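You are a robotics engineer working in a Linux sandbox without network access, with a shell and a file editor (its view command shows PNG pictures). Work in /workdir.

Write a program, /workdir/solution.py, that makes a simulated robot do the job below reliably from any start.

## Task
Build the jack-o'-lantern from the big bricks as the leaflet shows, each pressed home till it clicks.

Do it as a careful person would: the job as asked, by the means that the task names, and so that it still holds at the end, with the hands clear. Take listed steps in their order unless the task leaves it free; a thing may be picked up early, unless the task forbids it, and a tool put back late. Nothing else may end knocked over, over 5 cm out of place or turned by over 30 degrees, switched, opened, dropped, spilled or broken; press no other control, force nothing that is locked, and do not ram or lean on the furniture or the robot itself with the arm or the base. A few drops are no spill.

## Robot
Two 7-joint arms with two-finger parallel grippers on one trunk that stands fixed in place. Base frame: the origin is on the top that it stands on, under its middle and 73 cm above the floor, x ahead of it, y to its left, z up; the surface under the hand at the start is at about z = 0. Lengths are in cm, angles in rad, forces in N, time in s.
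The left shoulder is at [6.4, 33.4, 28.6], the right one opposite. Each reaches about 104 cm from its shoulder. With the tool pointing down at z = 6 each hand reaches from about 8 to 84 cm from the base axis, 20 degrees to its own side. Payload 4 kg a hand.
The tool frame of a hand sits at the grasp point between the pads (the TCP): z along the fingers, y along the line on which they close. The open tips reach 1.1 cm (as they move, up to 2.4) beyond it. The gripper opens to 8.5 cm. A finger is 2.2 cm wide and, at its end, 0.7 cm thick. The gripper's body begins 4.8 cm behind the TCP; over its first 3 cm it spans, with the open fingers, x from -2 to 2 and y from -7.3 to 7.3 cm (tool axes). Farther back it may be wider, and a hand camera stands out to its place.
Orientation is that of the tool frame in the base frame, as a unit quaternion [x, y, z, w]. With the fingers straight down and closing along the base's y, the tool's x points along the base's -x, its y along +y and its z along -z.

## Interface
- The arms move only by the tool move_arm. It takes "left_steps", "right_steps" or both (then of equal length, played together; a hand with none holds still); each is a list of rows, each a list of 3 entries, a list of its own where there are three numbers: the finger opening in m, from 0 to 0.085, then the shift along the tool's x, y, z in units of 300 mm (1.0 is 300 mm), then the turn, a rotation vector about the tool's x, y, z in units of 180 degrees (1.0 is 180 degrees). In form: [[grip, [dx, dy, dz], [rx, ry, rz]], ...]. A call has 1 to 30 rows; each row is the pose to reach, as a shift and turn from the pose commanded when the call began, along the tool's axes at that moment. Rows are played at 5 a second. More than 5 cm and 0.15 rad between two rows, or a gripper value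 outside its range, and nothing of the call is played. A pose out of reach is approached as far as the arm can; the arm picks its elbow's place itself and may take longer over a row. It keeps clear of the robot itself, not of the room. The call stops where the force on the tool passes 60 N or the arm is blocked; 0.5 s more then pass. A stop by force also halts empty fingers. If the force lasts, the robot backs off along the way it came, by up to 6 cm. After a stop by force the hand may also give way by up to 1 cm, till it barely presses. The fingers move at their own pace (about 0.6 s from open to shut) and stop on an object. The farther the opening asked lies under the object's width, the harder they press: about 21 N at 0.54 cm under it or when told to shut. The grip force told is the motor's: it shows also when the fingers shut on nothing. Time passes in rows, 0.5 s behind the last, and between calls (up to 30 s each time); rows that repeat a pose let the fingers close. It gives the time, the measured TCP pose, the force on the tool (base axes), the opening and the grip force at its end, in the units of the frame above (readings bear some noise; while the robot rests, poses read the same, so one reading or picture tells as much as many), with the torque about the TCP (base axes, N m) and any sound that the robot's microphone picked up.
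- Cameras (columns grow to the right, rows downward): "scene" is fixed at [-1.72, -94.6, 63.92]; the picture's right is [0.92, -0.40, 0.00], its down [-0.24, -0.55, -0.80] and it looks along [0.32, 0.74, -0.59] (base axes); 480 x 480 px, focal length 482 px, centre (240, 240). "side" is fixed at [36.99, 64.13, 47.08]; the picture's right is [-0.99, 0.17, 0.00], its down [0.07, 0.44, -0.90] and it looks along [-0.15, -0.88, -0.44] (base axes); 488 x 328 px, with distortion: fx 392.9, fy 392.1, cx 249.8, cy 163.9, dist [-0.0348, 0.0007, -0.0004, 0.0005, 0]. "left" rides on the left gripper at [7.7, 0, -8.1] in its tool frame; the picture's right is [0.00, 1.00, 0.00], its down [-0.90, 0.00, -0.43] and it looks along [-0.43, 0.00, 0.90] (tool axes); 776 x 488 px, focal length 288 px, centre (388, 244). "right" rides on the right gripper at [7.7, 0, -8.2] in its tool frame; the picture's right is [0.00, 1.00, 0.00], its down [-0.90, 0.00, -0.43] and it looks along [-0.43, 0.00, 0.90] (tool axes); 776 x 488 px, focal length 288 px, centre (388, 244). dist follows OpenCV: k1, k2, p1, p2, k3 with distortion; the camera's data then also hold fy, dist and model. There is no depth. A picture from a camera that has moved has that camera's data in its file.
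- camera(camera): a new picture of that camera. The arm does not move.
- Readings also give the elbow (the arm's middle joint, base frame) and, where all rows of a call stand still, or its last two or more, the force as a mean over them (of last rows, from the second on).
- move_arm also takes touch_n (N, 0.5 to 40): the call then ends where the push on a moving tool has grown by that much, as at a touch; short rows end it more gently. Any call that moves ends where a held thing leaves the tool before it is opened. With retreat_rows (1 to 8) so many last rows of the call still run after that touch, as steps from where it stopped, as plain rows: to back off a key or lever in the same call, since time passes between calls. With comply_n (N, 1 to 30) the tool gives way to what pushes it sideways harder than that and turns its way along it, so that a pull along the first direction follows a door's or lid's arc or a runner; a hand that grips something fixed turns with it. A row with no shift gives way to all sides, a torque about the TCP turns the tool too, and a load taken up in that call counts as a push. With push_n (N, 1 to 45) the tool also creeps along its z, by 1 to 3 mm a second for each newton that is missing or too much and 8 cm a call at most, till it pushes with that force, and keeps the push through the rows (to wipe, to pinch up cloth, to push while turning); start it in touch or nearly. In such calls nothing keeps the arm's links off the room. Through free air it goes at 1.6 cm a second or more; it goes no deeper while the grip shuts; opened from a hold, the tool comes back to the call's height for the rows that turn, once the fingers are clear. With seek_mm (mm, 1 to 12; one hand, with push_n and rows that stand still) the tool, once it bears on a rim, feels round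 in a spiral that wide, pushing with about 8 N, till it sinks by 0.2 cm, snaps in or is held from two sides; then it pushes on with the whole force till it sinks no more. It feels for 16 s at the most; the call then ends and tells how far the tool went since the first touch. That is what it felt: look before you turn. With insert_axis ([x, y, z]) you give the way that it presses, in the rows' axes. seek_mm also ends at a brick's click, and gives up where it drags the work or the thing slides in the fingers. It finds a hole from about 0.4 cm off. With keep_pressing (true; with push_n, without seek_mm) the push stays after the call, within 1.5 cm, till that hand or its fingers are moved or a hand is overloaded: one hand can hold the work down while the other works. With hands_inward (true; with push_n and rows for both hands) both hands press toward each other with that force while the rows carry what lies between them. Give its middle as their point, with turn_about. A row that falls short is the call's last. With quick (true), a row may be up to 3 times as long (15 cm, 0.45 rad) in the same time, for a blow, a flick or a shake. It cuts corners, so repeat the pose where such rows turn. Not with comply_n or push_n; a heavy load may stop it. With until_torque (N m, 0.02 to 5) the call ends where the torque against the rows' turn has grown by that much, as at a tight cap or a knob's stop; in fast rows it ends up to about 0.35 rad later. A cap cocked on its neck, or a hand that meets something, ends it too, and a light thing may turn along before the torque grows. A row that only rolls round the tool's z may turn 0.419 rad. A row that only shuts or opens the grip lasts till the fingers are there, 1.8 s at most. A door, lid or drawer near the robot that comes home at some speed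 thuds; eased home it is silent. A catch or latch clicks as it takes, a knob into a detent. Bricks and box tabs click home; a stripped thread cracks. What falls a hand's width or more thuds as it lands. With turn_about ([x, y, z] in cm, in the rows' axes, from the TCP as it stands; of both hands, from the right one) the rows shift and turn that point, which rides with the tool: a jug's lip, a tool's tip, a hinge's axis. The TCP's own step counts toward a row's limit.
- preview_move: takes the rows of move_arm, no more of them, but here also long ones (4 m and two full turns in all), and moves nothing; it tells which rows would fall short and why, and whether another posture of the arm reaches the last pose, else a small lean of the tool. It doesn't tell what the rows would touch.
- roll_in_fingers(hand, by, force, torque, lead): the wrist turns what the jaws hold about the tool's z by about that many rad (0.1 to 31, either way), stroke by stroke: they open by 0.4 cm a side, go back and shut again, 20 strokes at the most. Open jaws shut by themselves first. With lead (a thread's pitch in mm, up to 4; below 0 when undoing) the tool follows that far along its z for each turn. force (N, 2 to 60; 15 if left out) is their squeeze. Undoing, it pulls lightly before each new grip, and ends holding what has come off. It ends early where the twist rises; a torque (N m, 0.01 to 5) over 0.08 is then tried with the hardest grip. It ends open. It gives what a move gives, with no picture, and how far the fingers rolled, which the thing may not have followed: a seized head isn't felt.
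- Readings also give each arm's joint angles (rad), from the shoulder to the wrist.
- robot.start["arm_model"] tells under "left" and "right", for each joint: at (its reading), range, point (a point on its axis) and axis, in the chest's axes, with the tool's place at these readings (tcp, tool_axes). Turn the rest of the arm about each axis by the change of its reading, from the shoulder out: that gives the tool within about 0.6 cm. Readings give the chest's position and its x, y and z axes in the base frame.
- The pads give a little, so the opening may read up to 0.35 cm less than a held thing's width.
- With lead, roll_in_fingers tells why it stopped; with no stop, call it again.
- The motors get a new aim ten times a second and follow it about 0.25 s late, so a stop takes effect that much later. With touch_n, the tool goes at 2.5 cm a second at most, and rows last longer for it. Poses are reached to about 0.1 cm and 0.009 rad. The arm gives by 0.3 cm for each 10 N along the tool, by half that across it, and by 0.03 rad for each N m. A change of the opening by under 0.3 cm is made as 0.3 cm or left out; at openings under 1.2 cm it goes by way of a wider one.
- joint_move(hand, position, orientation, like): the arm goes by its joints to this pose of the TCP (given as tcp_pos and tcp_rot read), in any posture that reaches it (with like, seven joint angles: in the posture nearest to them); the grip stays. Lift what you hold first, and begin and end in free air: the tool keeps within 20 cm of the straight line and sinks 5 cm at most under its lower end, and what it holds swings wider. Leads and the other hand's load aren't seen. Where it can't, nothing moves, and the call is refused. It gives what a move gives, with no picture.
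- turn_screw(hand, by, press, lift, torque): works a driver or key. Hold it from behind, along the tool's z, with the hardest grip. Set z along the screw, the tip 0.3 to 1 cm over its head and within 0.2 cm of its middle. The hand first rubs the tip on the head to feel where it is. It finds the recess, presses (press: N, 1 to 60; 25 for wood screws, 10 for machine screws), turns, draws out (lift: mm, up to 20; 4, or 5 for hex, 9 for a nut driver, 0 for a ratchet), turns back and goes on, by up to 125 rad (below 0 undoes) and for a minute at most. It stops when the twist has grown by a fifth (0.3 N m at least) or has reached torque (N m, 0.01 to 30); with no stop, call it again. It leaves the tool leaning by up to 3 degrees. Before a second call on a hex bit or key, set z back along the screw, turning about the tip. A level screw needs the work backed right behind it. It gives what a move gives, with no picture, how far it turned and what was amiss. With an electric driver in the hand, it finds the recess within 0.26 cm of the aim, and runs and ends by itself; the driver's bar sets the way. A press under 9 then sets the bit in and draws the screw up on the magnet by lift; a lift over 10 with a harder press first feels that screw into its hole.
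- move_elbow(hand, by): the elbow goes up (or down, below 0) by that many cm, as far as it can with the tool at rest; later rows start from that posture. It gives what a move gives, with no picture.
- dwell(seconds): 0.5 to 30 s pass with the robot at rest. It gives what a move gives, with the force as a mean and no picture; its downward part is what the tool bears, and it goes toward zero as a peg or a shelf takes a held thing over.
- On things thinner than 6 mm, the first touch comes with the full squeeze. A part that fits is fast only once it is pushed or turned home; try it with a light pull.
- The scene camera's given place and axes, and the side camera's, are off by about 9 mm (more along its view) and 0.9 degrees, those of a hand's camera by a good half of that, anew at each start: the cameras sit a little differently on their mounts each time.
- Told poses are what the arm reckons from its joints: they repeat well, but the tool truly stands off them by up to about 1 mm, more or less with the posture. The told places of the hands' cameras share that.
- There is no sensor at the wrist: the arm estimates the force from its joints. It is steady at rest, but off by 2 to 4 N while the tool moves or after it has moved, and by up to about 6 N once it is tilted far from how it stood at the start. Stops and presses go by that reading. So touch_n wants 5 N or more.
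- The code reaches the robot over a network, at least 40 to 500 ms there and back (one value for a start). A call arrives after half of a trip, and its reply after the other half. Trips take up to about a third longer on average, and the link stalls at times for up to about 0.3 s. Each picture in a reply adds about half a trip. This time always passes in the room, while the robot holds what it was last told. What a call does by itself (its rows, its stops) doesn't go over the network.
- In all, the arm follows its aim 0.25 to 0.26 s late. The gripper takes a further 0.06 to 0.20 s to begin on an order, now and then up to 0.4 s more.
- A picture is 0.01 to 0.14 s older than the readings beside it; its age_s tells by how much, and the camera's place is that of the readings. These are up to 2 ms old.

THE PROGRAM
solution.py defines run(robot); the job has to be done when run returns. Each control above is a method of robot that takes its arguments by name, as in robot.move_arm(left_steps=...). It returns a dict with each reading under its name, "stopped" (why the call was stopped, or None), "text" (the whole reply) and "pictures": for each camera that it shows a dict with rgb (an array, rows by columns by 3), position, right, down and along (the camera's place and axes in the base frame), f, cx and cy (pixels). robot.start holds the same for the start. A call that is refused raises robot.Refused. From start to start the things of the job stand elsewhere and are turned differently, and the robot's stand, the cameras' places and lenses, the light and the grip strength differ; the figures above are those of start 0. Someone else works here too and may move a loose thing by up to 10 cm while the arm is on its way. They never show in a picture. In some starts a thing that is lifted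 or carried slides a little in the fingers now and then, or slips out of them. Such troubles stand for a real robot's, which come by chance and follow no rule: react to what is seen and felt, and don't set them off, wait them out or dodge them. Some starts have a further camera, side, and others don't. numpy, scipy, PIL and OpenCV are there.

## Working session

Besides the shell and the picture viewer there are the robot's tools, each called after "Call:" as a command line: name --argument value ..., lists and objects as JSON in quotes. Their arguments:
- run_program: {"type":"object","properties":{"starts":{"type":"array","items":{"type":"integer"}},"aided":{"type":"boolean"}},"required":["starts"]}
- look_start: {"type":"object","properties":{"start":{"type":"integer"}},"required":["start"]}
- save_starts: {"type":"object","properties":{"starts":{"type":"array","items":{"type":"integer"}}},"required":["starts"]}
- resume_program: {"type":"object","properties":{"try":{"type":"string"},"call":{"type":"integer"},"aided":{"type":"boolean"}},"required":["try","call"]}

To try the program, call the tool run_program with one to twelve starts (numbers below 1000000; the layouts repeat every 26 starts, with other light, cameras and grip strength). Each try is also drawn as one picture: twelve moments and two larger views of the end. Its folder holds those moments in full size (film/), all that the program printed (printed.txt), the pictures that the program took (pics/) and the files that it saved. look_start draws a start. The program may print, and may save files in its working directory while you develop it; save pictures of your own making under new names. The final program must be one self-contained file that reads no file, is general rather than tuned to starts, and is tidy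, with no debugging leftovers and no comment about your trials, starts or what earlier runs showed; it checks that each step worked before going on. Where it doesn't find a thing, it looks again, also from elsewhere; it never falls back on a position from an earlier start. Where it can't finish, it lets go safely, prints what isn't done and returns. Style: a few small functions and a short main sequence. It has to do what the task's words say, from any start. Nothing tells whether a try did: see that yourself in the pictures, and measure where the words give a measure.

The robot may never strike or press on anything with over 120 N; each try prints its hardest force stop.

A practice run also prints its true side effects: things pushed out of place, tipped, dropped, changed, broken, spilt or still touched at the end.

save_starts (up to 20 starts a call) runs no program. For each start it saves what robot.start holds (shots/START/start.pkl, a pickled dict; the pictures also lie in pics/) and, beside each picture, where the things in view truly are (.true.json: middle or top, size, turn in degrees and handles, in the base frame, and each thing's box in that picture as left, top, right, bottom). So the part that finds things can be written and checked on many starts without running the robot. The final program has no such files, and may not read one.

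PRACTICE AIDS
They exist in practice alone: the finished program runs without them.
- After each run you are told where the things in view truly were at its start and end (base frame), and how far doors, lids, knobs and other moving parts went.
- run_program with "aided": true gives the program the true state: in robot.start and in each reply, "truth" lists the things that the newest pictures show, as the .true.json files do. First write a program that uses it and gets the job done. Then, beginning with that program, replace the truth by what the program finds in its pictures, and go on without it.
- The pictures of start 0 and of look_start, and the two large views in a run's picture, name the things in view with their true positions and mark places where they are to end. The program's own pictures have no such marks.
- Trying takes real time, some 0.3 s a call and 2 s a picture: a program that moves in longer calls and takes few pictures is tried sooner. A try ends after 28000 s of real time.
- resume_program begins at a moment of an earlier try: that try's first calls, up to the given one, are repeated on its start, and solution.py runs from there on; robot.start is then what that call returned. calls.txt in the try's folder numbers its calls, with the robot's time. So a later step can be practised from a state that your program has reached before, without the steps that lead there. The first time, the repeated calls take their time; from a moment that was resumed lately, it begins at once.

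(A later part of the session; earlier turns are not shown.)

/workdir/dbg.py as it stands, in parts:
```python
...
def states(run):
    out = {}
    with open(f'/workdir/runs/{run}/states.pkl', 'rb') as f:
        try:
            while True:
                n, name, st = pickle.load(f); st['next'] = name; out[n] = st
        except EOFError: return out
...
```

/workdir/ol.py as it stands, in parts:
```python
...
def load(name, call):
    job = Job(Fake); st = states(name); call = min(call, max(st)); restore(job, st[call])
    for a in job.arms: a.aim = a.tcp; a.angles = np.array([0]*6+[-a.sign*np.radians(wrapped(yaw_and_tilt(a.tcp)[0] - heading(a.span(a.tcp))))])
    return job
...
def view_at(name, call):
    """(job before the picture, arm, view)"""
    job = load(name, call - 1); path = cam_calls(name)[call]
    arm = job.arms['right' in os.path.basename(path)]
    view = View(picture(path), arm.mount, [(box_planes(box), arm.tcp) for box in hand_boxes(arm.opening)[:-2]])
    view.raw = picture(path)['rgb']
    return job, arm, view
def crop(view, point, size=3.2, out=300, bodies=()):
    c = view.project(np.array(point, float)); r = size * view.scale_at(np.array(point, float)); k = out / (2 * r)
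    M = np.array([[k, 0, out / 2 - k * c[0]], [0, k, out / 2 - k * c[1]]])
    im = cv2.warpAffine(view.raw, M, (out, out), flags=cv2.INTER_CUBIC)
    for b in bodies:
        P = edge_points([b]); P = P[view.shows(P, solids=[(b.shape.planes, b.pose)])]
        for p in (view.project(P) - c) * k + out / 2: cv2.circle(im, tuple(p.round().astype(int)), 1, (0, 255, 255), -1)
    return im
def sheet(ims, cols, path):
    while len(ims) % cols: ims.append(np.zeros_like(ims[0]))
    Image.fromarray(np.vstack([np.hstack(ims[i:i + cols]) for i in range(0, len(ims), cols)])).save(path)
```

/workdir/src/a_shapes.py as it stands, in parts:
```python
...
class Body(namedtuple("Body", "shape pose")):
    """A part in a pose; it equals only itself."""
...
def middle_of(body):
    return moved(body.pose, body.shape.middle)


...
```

```bash
cd /workdir && cat src/f_job.py
```

```text
# ---------------------------------------------------------------- the job

NUDGES = [(-0.04, 0.02), (-0.1, 0.02), (-0.04, 0.07), (0.02, 0.02), (-0.04, -0.04), (-0.15, 0.02), (0.08, 0.02)]
HOME = 0.16  # a part that is less than this over its seat is on the studs


class Job:
    def __init__(self, robot):
        self.link = Link(robot)
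        self.arms = [Arm(self.link, robot.start, side) for side in ("left", "right")]
        self.active = self.arms[0]
        self.room = None
        self.mishap = self.active.tcp[:3, 3]

    # Moving and looking

    def move(self, arm, goal):
        self.active = arm
        arm.unwind()
        arm.follow(route(arm, self.room, goal) if self.room else arm.sweep(goal))

    def park(self, arm):
        goal = tool_at((20, 68 * arm.sign, 28), 60 * arm.sign)
        if norm(arm.tcp[:3, 3] - goal[:3, 3]) > 3:
            self.move(arm, goal)

    def go(self, arm, goal):
        """Takes one hand to a pose, with the other one out of its way."""
        self.park(self.arms[arm.side == "left"])
        self.move(arm, goal)

    def overview(self, x):
        for arm, y in itertools.product(self.arms, (64, 50, 36, 22, 8)):
            self.go(arm, tool_at((x, y * arm.sign, 24), 90 * arm.sign))
            yield arm, arm.look()

    def views_of(self, arm, point, count):
        """Pictures of a point from sides that differ as much as possible."""
        places = most_different(list(viewpoints(arm, self.room, point, (13, 20))), arm.tcp, count)
        for tcp in sorted(places, key=lambda T: wrapped(yaw_and_tilt(T)[0] - heading(arm.span(T)))):
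            arm.grip = arm.grip if arm.load else WIDE
            self.go(arm, tcp)
            yield arm.look()

    def look_at(self, spot, count):
        arm = min(self.arms, key=lambda arm: (not arm.load, abs(norm(spot[:2] - arm.shoulder[:2]) - 40)))
        views = list(self.views_of(arm, np.append(spot[:2], MAT_TOP), count))
        for view in views:
            self.room.update(view)
        if len(views) > 2:
            review(self.room, views, spot)
        return views

    def search(self, shape, spots):
        """As long as a part of this kind is lacking, looks at these spots and then over the table, patch by patch."""
        room, ((near_edge, low), (far_edge, high)) = self.room, self.room.mat
        doubtful = [middle_of(part) for part in room.parts() if part.shape.colour == shape.colour and room.surplus(part.shape) > 0]
        patches = lattice(np.linspace(near_edge - 6, far_edge - 4, 3), np.linspace(low, high, 6))
        for spot in (*doubtful, *spots, *sorted(patches, key=lambda patch: norm(patch - spots[0][:2]))):
            if room.surplus(shape) >= 0:
                return
            log('search', shape.name, spot.round()) #dbg
            views = self.look_at(spot, 4)
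            if room.surplus(shape) < 0 and shape is not BASE and len(views) > 2:
                settle(room, views, fallen_guesses(room, views, spot, shape))
        if not room.count(shape):
            raise Stuck(f"no {shape.name} was found")

    def calibrate(self, arm):
        views = list(self.views_of(arm, self.room.site()[:3, 3], 6))
        for _ in range(2):
            mount = camera_mount(self.room, views)
            if mount is not None:
                arm.mount = mount
            for view in views:
                view.remount(arm.mount)
        return views

    def get_ready(self):
        """Finds the mat and the base plate, calibrates the cameras on the plate, then finds the parts."""
        for arm in self.arms:
            arm.follow([raised(arm.tcp, 34 - arm.tcp[2, 3])])
            arm.follow(arm.sweep(tool_at((26, 60 * arm.sign, 34), 60 * arm.sign)))
        pictures = []
        for x in (32, 38, 27):
            pictures += self.overview(x)
            views = [view for _, view in pictures]
            room = Room(views, self.arms[0].posts)
            for view in views:
                room.update(view, shapes=[BASE])
            if room.count(BASE):
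                break
        else:
            raise Stuck("the base plate was not found")
        self.room = room
        close_views = [view for arm in self.arms[::-1] for view in self.calibrate(arm)]
        for arm, view in pictures:
            view.remount(arm.mount)
        self.room = Room(views, self.arms[0].posts)
        self.room.set_site(room.site(), 0)
        for view in views + close_views:
            self.room.update(view)
        log('found', [f"{b.shape.name} {middle_of(b).round(1)} {lean_of(b.pose):.0f}" for b, _ in self.room.sightings], self.room.mat.ravel()) #dbg

    # Taking and putting down

    def fetch(self, choose):
        """Takes a part by the chosen plan once a close look has confirmed that plan. Without a plan it does nothing."""
        plan = choose()
        for _ in range(8):
            if plan is None:
                return None
            arm = plan.arm
            arm.grip = plan.width + SPARE
            self.go(arm, backed(plan.tcp, APPROACH))
            view = arm.look()
            self.room.forget(plan.part)
            self.room.update(view, middle_of(plan.part))
            self.room.recognise(view, plan.part)
            if not any(overlap(part, plan.part) for part in self.room.parts()):
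                raise Blocked(f"the {plan.part.shape.name} is no longer where it was")
            seen, plan = plan, choose()
            if plan and plan.arm is arm and plan.width == seen.width and near(plan.tcp, seen.tcp, 1.5, 20):
                self.take(plan)
                return plan
        raise Blocked("no way to take a part was confirmed")

    def take(self, plan):
        arm = plan.arm
        log('take', plan.part.shape.name, middle_of(plan.part).round(1), arm.side, 'move' if plan.goal is not None else '', f'tilt {180 - lean_of(plan.tcp):.0f} lean {lean_of(plan.part.pose):.0f} cost {plan.cost:.1f}') #dbg
        arm.follow([backed(plan.tcp, 3.5)])
        if arm.feel(plan.tcp) or not near(arm.tcp, plan.tcp, 0.3, 2):
            arm.barred.append(plan.tcp)
            raise Blocked("a finger touched something")
        arm.jaws(plan.width - SQUEEZE)
        self.room.forget(plan.part)
        if abs(arm.opening - plan.width) > 0.4:
            raise Blocked(f"the jaws did not close on the {plan.part.shape.name}")
        arm.load = Body(plan.part.shape, plan.hold)
        arm.follow([raised(arm.tcp, 3)], 1.5)
        view = arm.look()
        if plan.goal is None:
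            shape, at = likeliest(Body(plan.part.shape, arm.tcp @ arm.load.pose), view)
            arm.load = Body(shape, inv(arm.tcp) @ at)
            if shape is not plan.part.shape or not near(plan.hold, arm.load.pose, 0.5, 6):
                raise Blocked(f"the hand does not hold a {plan.part.shape.name} as planned")

    def let_go(self, arm):
        arm.jaws(arm.opening + 0.9)
        arm.load = None
        arm.follow([backed(arm.tcp, 4)], 1.5)

    def set_down(self, arm, place):
        """Lowers the held part to this pose, or until it touches, and leaves it there."""
        self.go(arm, raised(place @ inv(arm.load.pose), 2.5))
        arm.look()
        arm.feel(raised(off_ground(self.room, place @ inv(arm.load.pose), arm.opening), -0.05))
        log('  set down', (arm.tcp @ arm.load.pose)[:3, 3].round(2), round(lean_of(place))) #dbg
        self.room.note(Body(arm.load.shape, place), 1)
        self.let_go(arm)

    def put_away(self, arm):
        room, (shape, hold) = self.room, arm.load
        plan = Plan(0, arm, Body(shape, arm.tcp @ hold), arm.tcp, arm.opening, hold, None)
        for flips in range(3):
            found = setting_down(self.arms, room, plan, flips, free_spots(room, plan.part), next_holds(self.arms, room, shape))
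            if found:
                return self.set_down(arm, found.goal @ hold)
        raise Stuck(f"there is no room to put the {shape.name} down")

    def moving_plan(self, parts, keep_clear=()):
        nearest = sorted(parts, key=lambda part: norm(middle_of(part) - self.active.tcp[:3, 3]))
        return next(filter(None, (moving_plan(self.arms, self.room, part, keep_clear) for part in nearest)), None)

    def clear(self, in_the_way, keep_clear=()):
        """Moves away those of the parts in the way that can be taken."""
        for _ in range(len(in_the_way()) + 2):
            plan = self.fetch(lambda: self.moving_plan(in_the_way(), keep_clear))
            if plan is None:
                return
            self.set_down(plan.arm, plan.goal @ plan.hold)

    # The site

    def drag_plate(self, shift):
        for share in (1, 0.6, 0.3):
            plan = min(dragging_plans(self.arms, self.room, shift * share), key=lambda plan: plan.cost, default=None)
            if plan:
                break
        else:
            raise Stuck("the base plate is out of reach")
        arm = plan.arm
        log('drag', shift, share, arm.side, plan.tcp[:3, 3].round(1), f'tilt {180 - lean_of(plan.tcp):.0f} cost {plan.cost:.1f}') #dbg
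        arm.grip = plan.width
        self.go(arm, backed(plan.tcp, APPROACH))
        arm.follow([raised(plan.tcp, 1.5)])
        if not arm.feel(raised(plan.tcp, -1), 5) or arm.tcp[2, 3] < plan.tcp[2, 3] - 0.45:
            self.room.set_site(self.room.site(), 0)
            raise Blocked("the fingertips missed the base plate")
        log('  touch', arm.tcp[:3, 3].round(2), arm.force) #dbg
        start = raised(arm.tcp, -0.3)
        arm.play(arm.steps([start, pose(shift * share) @ start], 1.2)[:30])
        log('  dragged', arm.tcp[:3, 3].round(2), arm.force) #dbg
        arm.follow([raised(arm.tcp, 5)], 1.5)
        self.room.set_site(pose(shift * share) @ levelled(self.room.site()), 0)
        self.search(BASE, [self.room.site()[:3, 3]])

    def crowding(self):
        """The parts near the site that the hand could not take from beside the finished wall."""
        room = self.room
        return [part for part in room.parts() if norm(middle_of(part) - room.site()[:3, 3]) < 15
                and not any(building_plans(room, part, next_holds(self.arms, room, part.shape),
                                           SEATS[:max(k for k, seat in enumerate(SEATS) if seat.shape is part.shape)]))]

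    def prepare_site(self):
        room = self.room
        for _ in range(5):
            log('site', room.site()[:3, 3].round(1), round(heading(room.site()[:3, 0])), round(lean_of(room.site()), 1)) #dbg
            if good_site(self.arms, room, room.site(), 0):
                return self.clear(self.crowding)
            shift = plate_shift(self.arms, room)
            area = swept(room.site(), shift)
            self.clear(lambda: lying_on(room, area), [area])
            self.drag_plate(shift)
        raise Stuck("the base plate could not be brought to a good place")

    # Building

    def plan_for(self, seat):
        """The best plan toward filling a seat: with a part as it lies, else by moving it, else by moving its neighbours."""
        room = self.room
        parts, holds = room.parts(seat.shape), list(seat_holds(self.arms, room, room.site(), seat))
        plans = [plan for part in parts for plan in building_plans(room, part, holds)]
        if plans:
            return min(plans, key=lambda plan: plan.cost)
        around = [middle_of(part) + radius * AROUND for part in parts for radius in (3, 6)]
        return self.moving_plan(parts) or parts and self.moving_plan(lying_on(room, np.vstack(around)), around) or None

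    def line_up(self, plan, seat):
        """Finds the held part and the structure in one picture; returns the tool pose that would seat the part.

        None means that the structure does not stand on the mat where it stood.
        """
        arm, room, view = plan.arm, self.room, plan.arm.look()
        guesses = [levelled(room.site()) @ pose(PITCH * way) for way in (np.zeros(3), *AROUND[::2])]
        best = max((fit(room.group(), guess, [view], (1, 1, 0.15, 0.4, 0.4, 5)) for guess in guesses),
                   key=lambda result: result.found - result.missing)
        log('  site', twist_of(inv(levelled(room.site())) @ best.pose).round(2), round(best.share, 2), best.found) #dbg
        if best.share < 0.6 or best.pose[2, 3] > MAT_TOP + 0.2:
            return None
        if not arm.sure or not near(plan.hold, arm.load.pose, 0.5, 6):
            raise Blocked(f"the {seat.shape.name} has slid in the fingers")
        room.set_site(best.pose)
        return best.pose @ seat.pose @ inv(arm.load.pose)

    def bring(self, plan, seat):
        """Carries the part to just over its seat, coming down a little away from its neighbours."""
        arm, room = plan.arm, self.room
        self.go(arm, raised(room.site() @ seat.pose @ inv(plan.hold), 3.6))
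        beside = [other.pose[0, 3] for other in room.built if other.pose[2, 3] == seat.pose[2, 3]]
        away = pose(0.2 * room.site()[:3, 0] * (np.sign(seat.pose[0, 3] - beside[0]) if beside else 0))
        goal = self.line_up(plan, seat)
        if goal is not None:
            arm.follow([away @ raised(goal, 3)])
            if arm.feel(away @ raised(goal, 0.8)):
                raise Blocked("something is in the way over the seat")
            goal = self.line_up(plan, seat)
        if goal is None:
            room.set_site(room.site(), 0)
            raise Blocked("the structure is not where it was")
        return goal

    def clicked(self, count, height):
        """Whether so many joints have clicked. A click while the part is still at a height over its seat isn't its own."""
        self.link.joints = min(self.link.joints, count - (height > HOME))
        return self.link.joints == count

    def sink(self, plan, seat, goal):
        """Pushes the part onto the studs; where it rests on their tops, lifts it and tries a little to one side."""
        arm, count = plan.arm, len(self.room.built) + 1
        for nudge in NUDGES:
            goal = goal @ pose((*nudge, 0))
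            arm.play([raised(goal, height) for height in (0.65, 0.65, 0.54, 0.43, 0.43, 0.32, 0.32, 0.21, 0.1)])
            log('  down', nudge, twist_of(inv(goal) @ arm.tcp).round(2), round(arm.force, 1), self.link.joints) #dbg
            for force in (11, 17) if studs_under(seat) > 2 else (11,):
                height = arm.tcp[2, 3] - goal[2, 3]
                if not self.clicked(count, height) and abs(height) < 0.6:
                    arm.push(force)
                    log('  push', force, twist_of(inv(goal) @ arm.tcp).round(2), round(arm.force, 1), self.link.joints) #dbg
            low, height = arm.tcp, arm.tcp[2, 3] - goal[2, 3]
            if self.clicked(count, height) or abs(height) < HOME:
                return
            if height < -0.6:
                self.room.set_site(self.room.site(), 0)
                raise Blocked(f"the {seat.shape.name} met no studs")
            arm.follow([raised(goal, 0.8)], 0.3)
            goal = self.line_up(plan, seat)
            if goal is None:  # The structure has come along, so the part grips its studs.
                log('  came along') #dbg
                return arm.follow([low], 0.2)
        raise Blocked(f"the {seat.shape.name} did not go onto the studs")

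    def press(self, seat):
        """Presses on a part with the fingertips, harder and harder, until it clicks; tells whether it is on its seat."""
        room, home = self.room, self.room.site() @ seat.pose
        holds = [(cost + 3 * travel_cost(arm, home @ hold), arm, home @ hold)
                 for cost, arm, hold in seat_holds(self.arms, room, room.site(), seat)]
        if not holds:
            raise Blocked(f"the {seat.shape.name} is out of reach")
        _, arm, top = min(holds, key=lambda hold: hold[0])
        arm.grip = 0.9
        top[2, 3] = moved(home, seat.shape.outline)[:, 2].max() + tip_depth(arm.grip)
        self.go(arm, raised(top, 2.2))
        arm.feel(raised(top, 0.1))
        for force in np.linspace(8, min(45, 8 * studs_under(seat)), 5)[[1, 2, 3, 4, 4]]:
            arm.push(force)
            height = arm.tcp[2, 3] - top[2, 3]
            log('  press', force, seat.shape.name, twist_of(inv(top) @ arm.tcp).round(2), round(arm.force, 1), self.link.joints) #dbg
            if self.clicked(len(room.built), height) or abs(height) > 0.6:
                break
        arm.play(arm.steps([raised(top, 3)], 1.5))
        return -0.6 < height < 0.3

    def firm_up(self):
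        """As long as a click is missing, presses on the topmost parts, the newest first."""
        built = self.room.built
        for seat in topmost(built)[::-1]:
            if self.link.joints < len(built) and not self.press(seat):
                built.remove(seat)
                raise Blocked(f"the {seat.shape.name} is not on its seat")
        if self.link.joints < len(built): log('TROUBLE no click', self.link.joints, len(built)) #dbg
        self.link.joints = len(built)

    def obtain(self, seat):
        """Takes a part for a seat, after moving and turning parts as needed; returns the plan by which it was taken."""
        room = self.room
        self.search(seat.shape, [self.mishap, room.site()[:3, 3]])
        self.clear(lambda: lying_on(room, moved(room.site(), lattice(np.linspace(-6, 6, 13), range(-3, 4), [0]))))
        for _ in range(10):
            plan = self.fetch(lambda: self.plan_for(seat))
            if plan is None:
                spots = [middle_of(part) for part in room.parts(seat.shape)]
                room.sightings = [old for old in room.sightings if old.body.shape is not seat.shape]
                self.search(seat.shape, spots + [self.mishap])
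            elif plan.goal is None:
                return plan
            else:
                self.set_down(plan.arm, plan.goal @ plan.hold)
        raise Stuck(f"no {seat.shape.name} could be taken")

    def add(self, seat):
        plan = self.obtain(seat)
        self.sink(plan, seat, self.bring(plan, seat))
        self.room.built.append(seat)
        self.let_go(plan.arm)

    def build(self, seats):
        """Fills those of the seats that are empty and sees to it that every part has clicked."""
        self.firm_up()
        for seat in seats:
            if seat not in self.room.built:
                self.add(seat)
                self.firm_up()
                log('BUILT', len(self.room.built)) #dbg

    def inspect(self):
        """Looks at the finished structure from three sides and puts back a topmost part that has come off."""
        self.build(SEATS)
        views = self.look_at(self.room.site()[:3, 3], 3)
        log('inspect', [int(self.room.evidence(views, seat)) for seat in SEATS]) #dbg
        for seat in SEATS[::-1]:
            if self.room.evidence(views, seat) < -20:
                trouble = Blocked if seat in topmost(self.room.built) else Stuck
                self.room.built.remove(seat)
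                raise trouble(f"the {seat.shape.name} is not on its seat")

    # Trouble

    def back_off(self):
        """Frees the hand that was last at work."""
        arm = self.active
        if arm.load and arm.lost_load():
            arm.load = None
        if not arm.load:
            arm.jaws(arm.opening + 0.9)
        arm.play(arm.steps([raised(backed(arm.tcp, 3), 2)], 1.5))

    def recover(self):
        """After a mishap, looks at its place anew and empties the hand."""
        self.mishap = self.active.tcp[:3, 3]
        self.back_off()
        if self.room:
            self.look_at(self.mishap, 3)
            self.search(BASE, [self.room.site()[:3, 3]])
        for arm in self.arms:
            if arm.load:
                self.put_away(arm)

    def insist(self, step, *arguments):
        """Tries a step again and again until it goes without a mishap."""
        trouble = None
        for arm in self.arms:
            arm.barred = []
        for _ in range(8):
            try:
                if trouble:
                    self.recover()
                return step(*arguments)
            except Blocked as blocked:
                trouble = blocked
                log('TROUBLE', trouble, self.active.tcp[:3, 3].round(1)) #dbg
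        raise Stuck(trouble)

    def withdraw(self):
        """Leaves both hands empty and clear of the work."""
        with contextlib.suppress(Blocked, Stuck):
            self.back_off()
            if self.active.load:
                self.put_away(self.active)
        for arm in self.arms:
            with contextlib.suppress(Blocked):
                while arm.load and arm.tcp[2, 3] > 3 and not arm.feel(raised(arm.aim, -2)):
                    pass
                if arm.load:
                    self.let_go(arm)
                self.park(arm)


def run(robot):
    job = Job(robot)
    try:
        job.insist(job.get_ready)
        job.insist(job.prepare_site)
        for count in range(len(SEATS)):
            job.insist(job.build, SEATS[:count + 1])
        job.insist(job.inspect)
        print("Done: all parts are in place and have clicked home.")
    except (Blocked, Stuck) as trouble:
        left = job.room.to_build() if job.room else SEATS
        print(f"Not done, as {trouble}. Still to be built: {', '.join(seat.shape.name for seat in left)}.")
    job.withdraw()
```

```bash
cd /workdir && cat dbg.py slip.py sm.sh ed.py; ls runs | tail -30; free -g; nproc
```

```text
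# ---- dev only
import pickle, os, glob
np.set_printoptions(suppress=True, linewidth=200)
SH = {s.name: s for s in [BASE, *KINDS]}
CALLS = [0]; JOB = []; STATES = {}; CLOCK = [0]
LOG = open('log.txt', 'w', buffering=1)
def log(*a): print(f'[{CALLS[0]}]', *a, file=LOG)
def state(job):
    r = job.room
    return dict(arms=[(a.mount, a.grip, a.load and (a.load.shape.name, a.load.pose), a.tcp, a.opening) for a in job.arms],
                room=r and (r.mat, [(b.shape.name, b.pose, q) for b, q in r.sightings], [SEATS.index(s) for s in r.built], r.bearing))
def restore(job, st):
    global find_mat
    for a, (m, g, l, tcp, op) in zip(job.arms, st['arms']):
        a.mount, a.grip, a.load, a.tcp, a.opening = m, g, l and Body(SH[l[0]], l[1]), tcp, op
    if st['room']:
        mat, S, n, bearing = st['room']
        old = find_mat; find_mat = lambda v: mat; job.room = Room([], job.arms[0].posts); find_mat = old
        job.room.sightings = [Sighting(Body(SH[k], P), q) for k, P, q in S]; job.room.built = SEATS[:n] if isinstance(n, int) else [SEATS[k] for k in n]; job.link.joints = len(job.room.built); job.room.bearing = bearing
class Spy:
    def __init__(s, robot): s.r = robot; s.start = robot.start; s.Refused = robot.Refused
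    def __getattr__(s, name):
        def call(**k):
            if JOB:
                with open('states.pkl', 'ab') as f: pickle.dump((CALLS[0], name, state(JOB[-1])), f)
            CALLS[0] += 1
            r = getattr(s.r, name)(**k)
            if r.get('stopped') and not k.get('touch_n'): log('STOPPED', r['stopped'])
            for l in r['text'].split('\n'):
                if l.startswith('heard'): log('  sound' if l == 'heard: click' else 'HEARD', l)
            return r
        return call
def states(run):
    out = {}
    with open(f'/workdir/runs/{run}/states.pkl', 'rb') as f:
        try:
            while True:
                n, name, st = pickle.load(f); st['next'] = name; out[n] = st
        except EOFError: return out
_init = Job.__init__
def init(self, robot):
    _init(self, robot); JOB.append(self)
Job.__init__ = init
_run = run
def run(robot):
    try: _run(Spy(robot))
    finally:
        with open('states.pkl', 'ab') as f: pickle.dump((99999, 'end', state(JOB[-1])), f)
def resume(robot, name, call):
    robot = Spy(robot); start = robot.start
    robot.start = {**pickle.load(open('/workdir/shots/0/start.pkl', 'rb')), **start}
    job = Job(robot); restore(job, states(name)[call]); CALLS[0] = call
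    for a in job.arms: a.read(start); a.aim = a.tcp
    return job

# dev: deliberate slips while carrying
RNG = np.random.default_rng(); SLIPS = [0]
_follow = Arm.follow
def follow(self, path, stride=4.5):
    if self.load and len(path) > 2 and SLIPS[0] < MAXSLIPS and RNG.random() < P * (2 if self.load.shape.colour != 'orange' or self.load.shape is SLOPE else 1):
        SLIPS[0] += 1
        steps = self.steps(path, stride)
        k = int(len(steps) * RNG.uniform(0.3, 1.05))
        if k > 8: _follow(self, [steps[i] for i in range(k - 6)], stride); steps = steps[k - 6:]; k = 6
        steps = (steps + steps[-1:] * 4)[:k + 3]
        rows = self.rows(steps)
        for row in rows[k:]: row[0] = (self.opening + 1.5) / 100
        self.read(self.link.call("move_arm", **{f"{self.side}_steps": rows})); self.aim = self.tcp; self.grip = self.opening
        name = self.load.shape.name; self.load = None
        raise Blocked(f"INJECTED slip of {name} at site-rel {(inv(JOB[-1].room.site()) @ self.tcp)[:3, 3].round(1)}")
    return _follow(self, path, stride)
Arm.follow = follow
#!/bin/bash
# short view of logs: only the unusual lines
for d in $(ls -d /workdir/runs/$1*); do echo == $(basename $d) built $(grep -c BUILT $d/log.txt) calls $(wc -l < $d/calls.txt) renudges $(grep 'down (' $d/log.txt | grep -vc 'down (-0.04, 0.02)') $(tail -1 $d/printed.txt | cut -c1-100);
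grep 'TROUBLE\|HEARD\|\] drag\|short\|search\|settle\|take.* move' $d/log.txt | cut -c1-${2:-130}; done
def sub(p, old, new):
    s=open(p).read(); assert s.count(old)==1,(p,old,s.count(old)); open(p,'w').write(s.replace(old,new))
def between(p,a,b,new):
    s=open(p).read(); i=s.index(a); j=s.index(b,i); open(p,'w').write(s[:i]+new+s[j:])
A,B,C,D,E,F=('/workdir/src/'+n for n in 'a_shapes.py b_vision.py c_arm.py d_room.py e_plan.py f_job.py'.split())
031_start146
031_start147
031_start148
032_start141
033_start141
034_start141
035_start138
035_start149
035_start150
035_start151
035_start152
035_start153
035_start154
035_start155
035_start168
036_start154
037_start1014
037_start1016
037_start1020
037_start1023
037_start1033
037_start1038
038_start1033
039_start1019
039_start1022
039_start1027
039_start1034
039_start1046
039_start1059
039_start1064
               total        used        free      shared  buff/cache   available
Mem:               3           0           3           0           0           3
Swap:              0           0           0
2
```

```bash
cd /workdir && for r in 1019 1022 1027 1034 1064; do echo == $r; grep -B7 -A6 'has slid' runs/039_start$r/log.txt | cut -c1-170; done
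```

```text
== 1019
[377]   settle black 2x2 4 3 -> black 2x2 101 0.66 102 [ 39.5 -12.7   2.3] 1
[382] take black 2x2 [ 39.5 -12.7   2.3] left  tilt 1 lean 1 cost 0.1
[387]   hold [ 0.01 -0.06 -0.02 -0.03  0.52  0.01] 0.59 51 3.15
[389]   hold [-0.04  0.08 -0.06 -0.14 -0.02  0.09] 0.64 61 3.15
[389]   site [ 0.08 -0.02  0.01 -0.13 -0.04  0.05] 0.93 634
[392]   hold [-0.66 -0.03  0.07  0.06 28.44 -0.  ] 0.55 52 3.15
[392]   site [-0.01  0.    0.07 -0.16  0.01 -0.02] 0.93 549
[392] TROUBLE the black 2x2 has slid in the fingers [ 25.7 -26.9  11.2]
[395] HEARD heard: thud
[395] TROUBLE INJECTED slip of black 2x2 at site-rel [ 4.1  4.2 16.2] [ 32.8 -22.2  17. ]
[406]   settle orange 2x1 16 3 -> orange 2x1 -43 0.42 121 [ 31.7 -15.6   1.9] 5
[406]   settle black 2x2 4 3 -> black 2x2 212 0.83 52 [ 30.3 -18.1   1.8] 1
[410] take black 2x2 [ 30.3 -18.1   1.9] left  tilt 0 lean 0 cost 0.5
[415]   hold [ 0.    0.05 -0.06 -0.18 -0.43  0.19] 0.78 67 3.15
== 1022
[219]   settle brown 2x2 3 3 -> brown 2x2 260 0.82 59 [13.6 -9.4  1. ] 1
[222] take orange 2x2 [20.7 -6.2  2.3] left  tilt 3 lean 3 cost 0.1
[227]   hold [-0.07 -0.05  0.02 -0.36 -0.52 -0.55] 0.63 55 3.19
[229]   hold [-0.13  0.11 -0.05 -0.45  0.07 -0.35] 0.61 51 3.19
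[229]   site [-0.    0.1   0.    0.03  0.2   0.24] 0.98 608
[232]   hold [-0.66 -0.03  0.01 -0.44 31.31  0.13] 0.57 49 3.19
[232]   site [ 0.03 -0.   -0.01 -0.    0.1   0.02] 0.98 512
[232] TROUBLE the orange 2x2 has slid in the fingers [ 22.7 -14.5   7.3]
[236]   hold [  0.75  -0.03   0.38   0.42 -30.93  -0.43] 0.63 60 3.19
[238]   hold [-0.17 -0.03 -0.   -0.05 -0.12  0.08] 0.67 62 3.19
[241]   hold [ 0.36  0.1   0.33 -0.22 -7.07 -0.03] 0.58 50 3.19
[241]   settle brown 2x2 3 3 -> brown 2x2 264 0.82 57 [13.6 -9.4  1. ] 1
[243]   hold [-0.13  0.03 -0.07 -0.09  0.23  0.11] 0.6 51 3.19
[244]   set down [25.84 -0.35  1.63] 0
--
[546]   hold [  0.1    0.03  -0.1    0.04 -16.68   0.17] 0.66 42 3.15
[548]   hold [-0.09 -0.06  0.13  0.22 -1.13  0.12] 0.7 45 3.15
[549]   set down [21.85 25.6   1.52] 0
[554] take orange 2x1 [21.9 25.7  1.9] right  tilt 0 lean 0 cost 0.1
[559]   hold [ 0.21 -0.07  0.43  0.02 -0.86 -0.07] 0.6 35 3.15
[561]   hold [0.1  0.01 0.09 0.1  0.65 0.11] 0.66 38 3.15
[561]   site [ 0.03 -0.1   0.05  0.07  0.18  0.04] 0.89 524
[561] TROUBLE the orange 2x1 has slid in the fingers [ 33.2 -14.1  13.8]
[564]   hold [ 0.12 -0.02 -0.42  0.08 -0.24  0.02] 0.62 36 3.15
[565] STOPPED stopped in row 16 (right hand): the held thing left the tool; the commanded pose is now the measured one
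[565] HEARD heard: thud
[565]   short right_joint angles: [0.571, 0.168, 0.244, 2.121, -0.326, 0.686, -0.38] | stopped in row 16 (right hand): the held thing left the tool; the commanded pose is
[565] TROUBLE the right hand did not get through: stopped in row 16 (right hand): the held thing left the tool; the commanded pose is now the measured one [ 38.9 -15.3  1
[573]   settle orange 2x1 16 3 -> orange 2x1 170 0.83 41 [43.9 -5.8  1.7] 90
== 1027
[468]   hold [-0.09  0.01  0.11  0.19  1.16 -0.14] 0.59 51 3.16
[468]   site [-0.01 -0.01  0.06  0.08  0.04 -0.  ] 0.94 529
[469]   down (-0.1, 0.02) [ 0.03  0.01 -0.57 -0.24  0.38 -0.47] 12.9 10
[470]   push 11 [ 0.04  0.02 -0.56 -0.15  0.31 -0.31] 11.1 10
[471]   push 17 [ 0.04  0.02 -0.52 -0.21  0.06 -0.31] 16.0 10
[474]   hold [-0.62  0.02  0.55 -0.03  4.73  0.04] 0.56 49 3.16
[474]   site [ 0.03  0.    0.04  0.11  0.02 -0.09] 0.95 526
[474] TROUBLE the black 2x2 has slid in the fingers [24.8 -5.2 10.9]
[477]   hold [ 0.74  0.06 -0.63 -0.14 -4.61 -0.11] 0.77 67 3.16
[479]   hold [ 0.06  0.03  0.04 -0.04 -0.17 -0.01] 0.74 64 3.16
[482]   hold [-0.01 -0.14 -0.02  0.12 -0.72 -0.01] 0.74 64 3.16
[484]   hold [ 0.05 -0.02  0.01  0.02  0.24 -0.36] 0.84 72 3.16
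[485]   set down [37.19  2.61  0.96] 0
[489] take black 2x2 [37.2  2.7  1.9] right  tilt 0 lean 0 cost 0.1
== 1034
[494]   settle orange 2x1 16 3 -> orange 2x1 4 0.5 101 [14.5 -8.8  1.1] 13
[494] search orange 2x1 [ 23. -15.  15.]
[503]   settle orange 2x1 16 4 -> orange 2x1 166 0.74 82 [14.6 -8.8  1.4] 1
[505] take orange 2x1 [14.6 -8.7  1.4] left  tilt 1 lean 1 cost 0.1
[510]   hold [ 0.08 -0.08 -0.06  0.29  0.76  0.17] 0.63 37 3.16
[512]   hold [ -0.11   0.01  -0.19   0.07 -10.24   0.15] 0.68 43 3.16
[512]   site [-0.06 -0.05 -0.02 -0.02  0.17 -0.03] 0.86 520
[512] TROUBLE the orange 2x1 has slid in the fingers [ 23.9 -22.9  13.9]
[515]   hold [0.1  0.08 0.01 0.03 0.42 0.02] 0.68 47 3.16
[518]   hold [-0.11 -0.03 -0.01  0.04 -0.08 -0.01] 0.71 49 3.16
[520] TROUBLE INJECTED slip of orange 2x1 at site-rel [ 1.3  4.3 17.8] [ 29.3 -19.3  18.7]
[531]   settle orange 2x1 16 3 -> orange 2x1 160 0.83 39 [ 35.6 -16.4   1.7] 92
[533] take orange 2x1 [ 35.6 -16.4   1.7] right move tilt 15 lean 90 cost 0.6
[538]   hold [-0.06  0.01  0.03  0.06 -0.48 -0.09] 0.87 65 3.16
== 1064
[480]   hold [-0.06  0.01 -0.09 -0.04 -0.1  -0.04] 0.83 79 3.17
[482]   hold [-0.02 -0.02  0.    0.12 -0.05  0.12] 0.82 78 3.17
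[483]   set down [ 37.13 -15.42   0.85] 0
[489] take orange 2x2 [ 37.2 -15.2   1.9] left  tilt 0 lean 0 cost 0.1
[494]   hold [ 0.02  0.05 -0.1  -0.07  0.1  -0.17] 0.87 76 3.17
[496]   hold [-0.02  0.01 -0.43  0.01  0.31 -0.02] 0.93 82 3.17
[496]   site [-0.05  0.06  0.06  0.14 -0.06 -0.38] 0.93 533
[496] TROUBLE the orange 2x2 has slid in the fingers [ 26.  -26.1  13.9]
[499]   hold [ 0.06 -0.11 -0.    0.14  0.07  0.04] 0.9 79 3.17
[501]   hold [-0.07 -0.01 -0.03 -0.02  0.3   0.12] 0.91 80 3.17
[504]   hold [ 0.09  0.1   0.03 -0.1  -0.33  0.07] 0.91 80 3.17
[504]   settle green 2x3 plate 2 3 -> green 2x3 plate -114 0.34 241 [ 22.6 -20.8   2.4] 179
[504]   settle green 2x3 plate 2 3 -> green 2x3 plate -203 0.23 290 [ 32.1 -22.3   4.4] 156
[504]   settle green 2x3 plate 2 3 -> green 2x3 plate 8 0.51 143 [ 26.8 -22.9   1.4] 177
```

```bash
cd /workdir && ./sm.sh 035 140; cat ol.py
```

```text
== 035_start138 built 19 calls 586 renudges 7 Done: all parts are in place and have clicked home.
[300] take black 2x2 [27.1 35.8  1.9] left move tilt 30 lean 0 cost 0.8
[354] TROUBLE the orange 2x1 is no longer where it was [19.1 27.   8.9]
[364] TROUBLE the orange 2x1 is no longer where it was [21.  26.9  6.9]
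[375] take orange 2x1 [16.8 26.6  1. ] right move tilt 15 lean 72 cost 1.4
[393] take orange 2x1 [22.2 25.3  2.3] right move tilt 40 lean 180 cost 1.2
[406] take orange 2x1 [22.7 19.6  2.1] right move tilt 30 lean 90 cost 1.5
[479] take orange slope [20.5 39.5  1.9] left move tilt 30 lean 0 cost 1.2
== 035_start149 built 0 calls 55 renudges 0
== 035_start150 built 19 calls 535 renudges 1 Done: all parts are in place and have clicked home.
[57] take orange 2x2 [32.3 -7.8  1.9] left move tilt 0 lean 0 cost 0.5
[67] drag [10.  0.  0.] 1 left [ 20.  -12.9   4.1] tilt 0 cost 1.2
[232] take orange 2x3 [ 38.2 -40.7   1.9] right move tilt 15 lean 0 cost 0.6
[311] take black 2x2 [20.8 40.5  1.8] left move tilt 40 lean 0 cost 1.1
[417] take orange slope [29.  35.   1.8] left move tilt 40 lean 0 cost 1.1
[455] take green 2x3 plate [17.4 19.7  1.1] right move tilt 5 lean 20 cost 0.9
== 035_start151 built 19 calls 508 renudges 0 Done: all parts are in place and have clicked home.
[178] HEARD heard: pop, click
[193] take orange 2x3 [ 18.3 -31.1   1.9] left move tilt 30 lean 0 cost 0.8
[297] take orange 2x1 [24.8 37.   1.9] left move tilt 30 lean 0 cost 0.6
[324] HEARD heard: pop
[332] take orange 2x4 [16.7 26.1  1.6] right move tilt 15 lean 11 cost 0.6
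[388] take orange slope [18.7 39.8  1.9] left move tilt 40 lean 0 cost 1.2
== 035_start152 built 19 calls 640 renudges 13 Done: all parts are in place and have clicked home.
[209] take yellow 2x2 [ 47.1 -15.9   1.9] right move tilt 15 lean 0 cost 0.9
[262] take orange 2x3 [ 17.1 -32.    1.9] right move tilt 40 lean 0 cost 1.3
[304] take orange 2x2 [ 23.1 -42.1   1.9] right move tilt 30 lean 0 cost 0.9
[389] take orange 2x1 [20.9 41.5  1.9] left move tilt 30 lean 0 cost 1.5
[424] take orange 2x1 [15.  38.5  0.8] right move tilt 40 lean 90 cost 3.6
[439] take orange 2x1 [26.5 26.8  1.7] left move tilt 40 lean 90 cost 2.1
[507] take orange slope [17.  31.8  1.9] right move tilt 30 lean 0 cost 0.9
[537] take orange slope [25.3 40.   1.9] right move tilt 21 lean 0 cost 1.6
== 035_start153 built 19 calls 567 renudges 9 Done: all parts are in place and have clicked home.
[56] take brown 2x2 [11.4 -5.   1.5] left move tilt 19 lean 14 cost 1.2
[214] take orange 2x3 [ 13.9 -27.1   1.9] left move tilt 30 lean 0 cost 0.8
[251] take orange 2x2 [ 28.6 -39.1   1.9] left move tilt 40 lean 0 cost 1.0
[257]   short left_joint angles: [0.908, 1.035, -0.386, 1.089, -0.005, 0.675, 0.672] | stopped in row 7 (left hand): the held thing left the
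[257] TROUBLE the left hand did not get through: stopped in row 7 (left hand): the held thing left the tool; the commanded pose is now the m
[268] take orange 2x2 [ 31.  -36.6   1.9] right move tilt 15 lean 0 cost 0.6
[450] take orange slope [15.5 38.8  1.9] right move tilt 40 lean 0 cost 1.5
[481] take green 2x3 plate [18.  45.2  1.2] right move tilt 30 lean 0 cost 1.9
== 035_start154 built 15 calls 516 renudges 1 Not done, as no orange slope could be taken. Still to be built: orange slope, green 2x3 plate, brown
[58] take orange 2x2 [ 32.7 -37.3   1.9] right move tilt 15 lean 0 cost 0.6
[96] take orange 2x3 [ 33.  -51.9   1.9] right move tilt 15 lean 0 cost 0.6
[193] take yellow 2x2 [ 41.3 -40.6   1.9] right move tilt 0 lean 0 cost 0.7
[227] take orange 2x3 [ 40.  -60.1   1.9] right move tilt 0 lean 0 cost 0.5
[291] take orange 2x2 [ 11.7 -56.5   1.5] right move tilt 19 lean 16 cost 0.6
[446]   short left_joint angles: [1.456, 0.853, -0.817, 1.848, 1.395, 1.358, -2.571] | left hand out of reach, approached as far as the arm 
[446] TROUBLE the left hand did not get through: out of reach [  6.8 -16.7  12.3]
== 035_start155 built 19 calls 615 renudges 4 Done: all parts are in place and have clicked home.
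[55] take brown 2x2 [ 26.5 -28.7   1.9] left move tilt 0 lean 0 cost 0.7
[65] drag [6. 0. 0.] 1 left [ 20.8 -24.1   4.4] tilt 0 cost 0.4
[102] take orange 2x3 [ 32.7 -47.5   1.9] right move tilt 15 lean 0 cost 0.6
[161] take orange 2x2 [ 39.2 -45.1   1.9] right move tilt 15 lean 0 cost 0.6
[194] take orange 2x2 [ 46.8 -49.9   1.9] right move tilt 15 lean 0 cost 0.6
[234] take yellow 2x2 [ 42.5 -40.1   1.9] right move tilt 15 lean 0 cost 0.6
[268] take orange 2x3 [ 23.2 -51.9   1.9] right move tilt 15 lean 0 cost 0.8
[310] take orange 2x3 [ 43.8 -57.3   1.9] right move tilt 0 lean 0 cost 0.6
[347] take orange 2x2 [ 25.9 -60.5   1.9] right move tilt 15 lean 0 cost 0.7
[395] take black 2x2 [ 36.2 -32.8   1.9] left move tilt 15 lean 0 cost 0.6
[520] take green 2x3 plate [17.5 16.8  0.9] right move tilt 15 lean 26 cost 0.9
== 035_start168 built 19 calls 535 renudges 4 Done: all parts are in place and have clicked home.
[216] take orange 2x3 [ 16.4 -26.9   1.6] right move tilt 41 lean 15 cost 1.6
[302] take black 2x2 [22.6 36.8  1.9] left move tilt 30 lean 0 cost 0.8
[374] take orange 2x4 [23.7 50.   1.9] left move tilt 15 lean 0 cost 1.3
[430] take orange slope [16.7 46.8  1.9] left move tilt 30 lean 0 cost 1.9
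# offline: from ol import *; job = load('026_start112', 441)
import os, time
os.chdir('/workdir/tmp')
exec(open('/workdir/solution.py').read())
def log(*a): print(*a)
class Fake:
    start = pickle.load(open('/workdir/shots/0/start.pkl', 'rb'))
def load(name, call):
    job = Job(Fake); st = states(name); call = min(call, max(st)); restore(job, st[call])
    for a in job.arms: a.aim = a.tcp; a.angles = np.array([0]*6+[-a.sign*np.radians(wrapped(yaw_and_tilt(a.tcp)[0] - heading(a.span(a.tcp))))])
    return job
def show(p):
    if p is None: return print(None)
    print(p.part and p.part.shape.name, p.arm.side, f'cost {p.cost:.2f} width {p.width:.1f} tcp', p.tcp[:3,3].round(1), f'tilt {180-lean_of(p.tcp):.0f}',
          '' if p.goal is None else f'-> {p.goal[:3,3].round(1)} tilt {180-lean_of(p.goal):.0f}' + ('' if p.hold is None else f' lean {lean_of(p.goal @ p.hold):.0f}'))
import json
from PIL import Image
def cam_calls(name):
    """call number -> picture path"""
    calls = [int(l.split()[0]) for l in open(f'/workdir/runs/{name}/calls.txt') if l.split()[-1] == 'camera']
    pics = sorted(glob.glob(f'/workdir/runs/{name}/pics/*.png'), key=lambda p: int(os.path.basename(p).split('_')[0]))
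    pics = [p for p in pics if not os.path.basename(p).startswith('000_')]
    calls = calls[len(calls) - len(pics):]
    return dict(zip(calls, pics))
def picture(path):
    d = json.load(open(path[:-4] + '.json')); d['rgb'] = np.array(Image.open(path).convert('RGB')); return d
def view_at(name, call):
    """(job before the picture, arm, view)"""
    job = load(name, call - 1); path = cam_calls(name)[call]
    arm = job.arms['right' in os.path.basename(path)]
    view = View(picture(path), arm.mount, [(box_planes(box), arm.tcp) for box in hand_boxes(arm.opening)[:-2]])
    view.raw = picture(path)['rgb']
    return job, arm, view
def crop(view, point, size=3.2, out=300, bodies=()):
    c = view.project(np.array(point, float)); r = size * view.scale_at(np.array(point, float)); k = out / (2 * r)
    M = np.array([[k, 0, out / 2 - k * c[0]], [0, k, out / 2 - k * c[1]]])
    im = cv2.warpAffine(view.raw, M, (out, out), flags=cv2.INTER_CUBIC)
    for b in bodies:
        P = edge_points([b]); P = P[view.shows(P, solids=[(b.shape.planes, b.pose)])]
        for p in (view.project(P) - c) * k + out / 2: cv2.circle(im, tuple(p.round().astype(int)), 1, (0, 255, 255), -1)
    return im
def sheet(ims, cols, path):
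    while len(ims) % cols: ims.append(np.zeros_like(ims[0]))
    Image.fromarray(np.vstack([np.hstack(ims[i:i + cols]) for i in range(0, len(ims), cols)])).save(path)
```

```bash
cd /workdir && cat > t50.py <<'EOF'
from ol import *
ims=[]
for name,call in [('039_start1019',389),('039_start1019',392),('039_start1022',229),('039_start1022',232),('039_start1027',474),('039_start1034',512),('039_start1022',559),('039_start1064',496)]:
    job,arm,view=view_at(name,call)
    old=Body(arm.load.shape, arm.tcp@arm.load.pose)
    st=states(name)[call]; l=st['arms'][arm.side=='right'][2]
    new=Body(old.shape, arm.tcp@l[1])
    c=middle_of(old)
    ims+= [crop(view,c,3,300), crop(view,c,3,300,[old]), crop(view,c,3,300,[new])]
sheet(ims,6,'/workdir/tmp/a.png')
EOF
python t50.py
```

```text
(no output)
```

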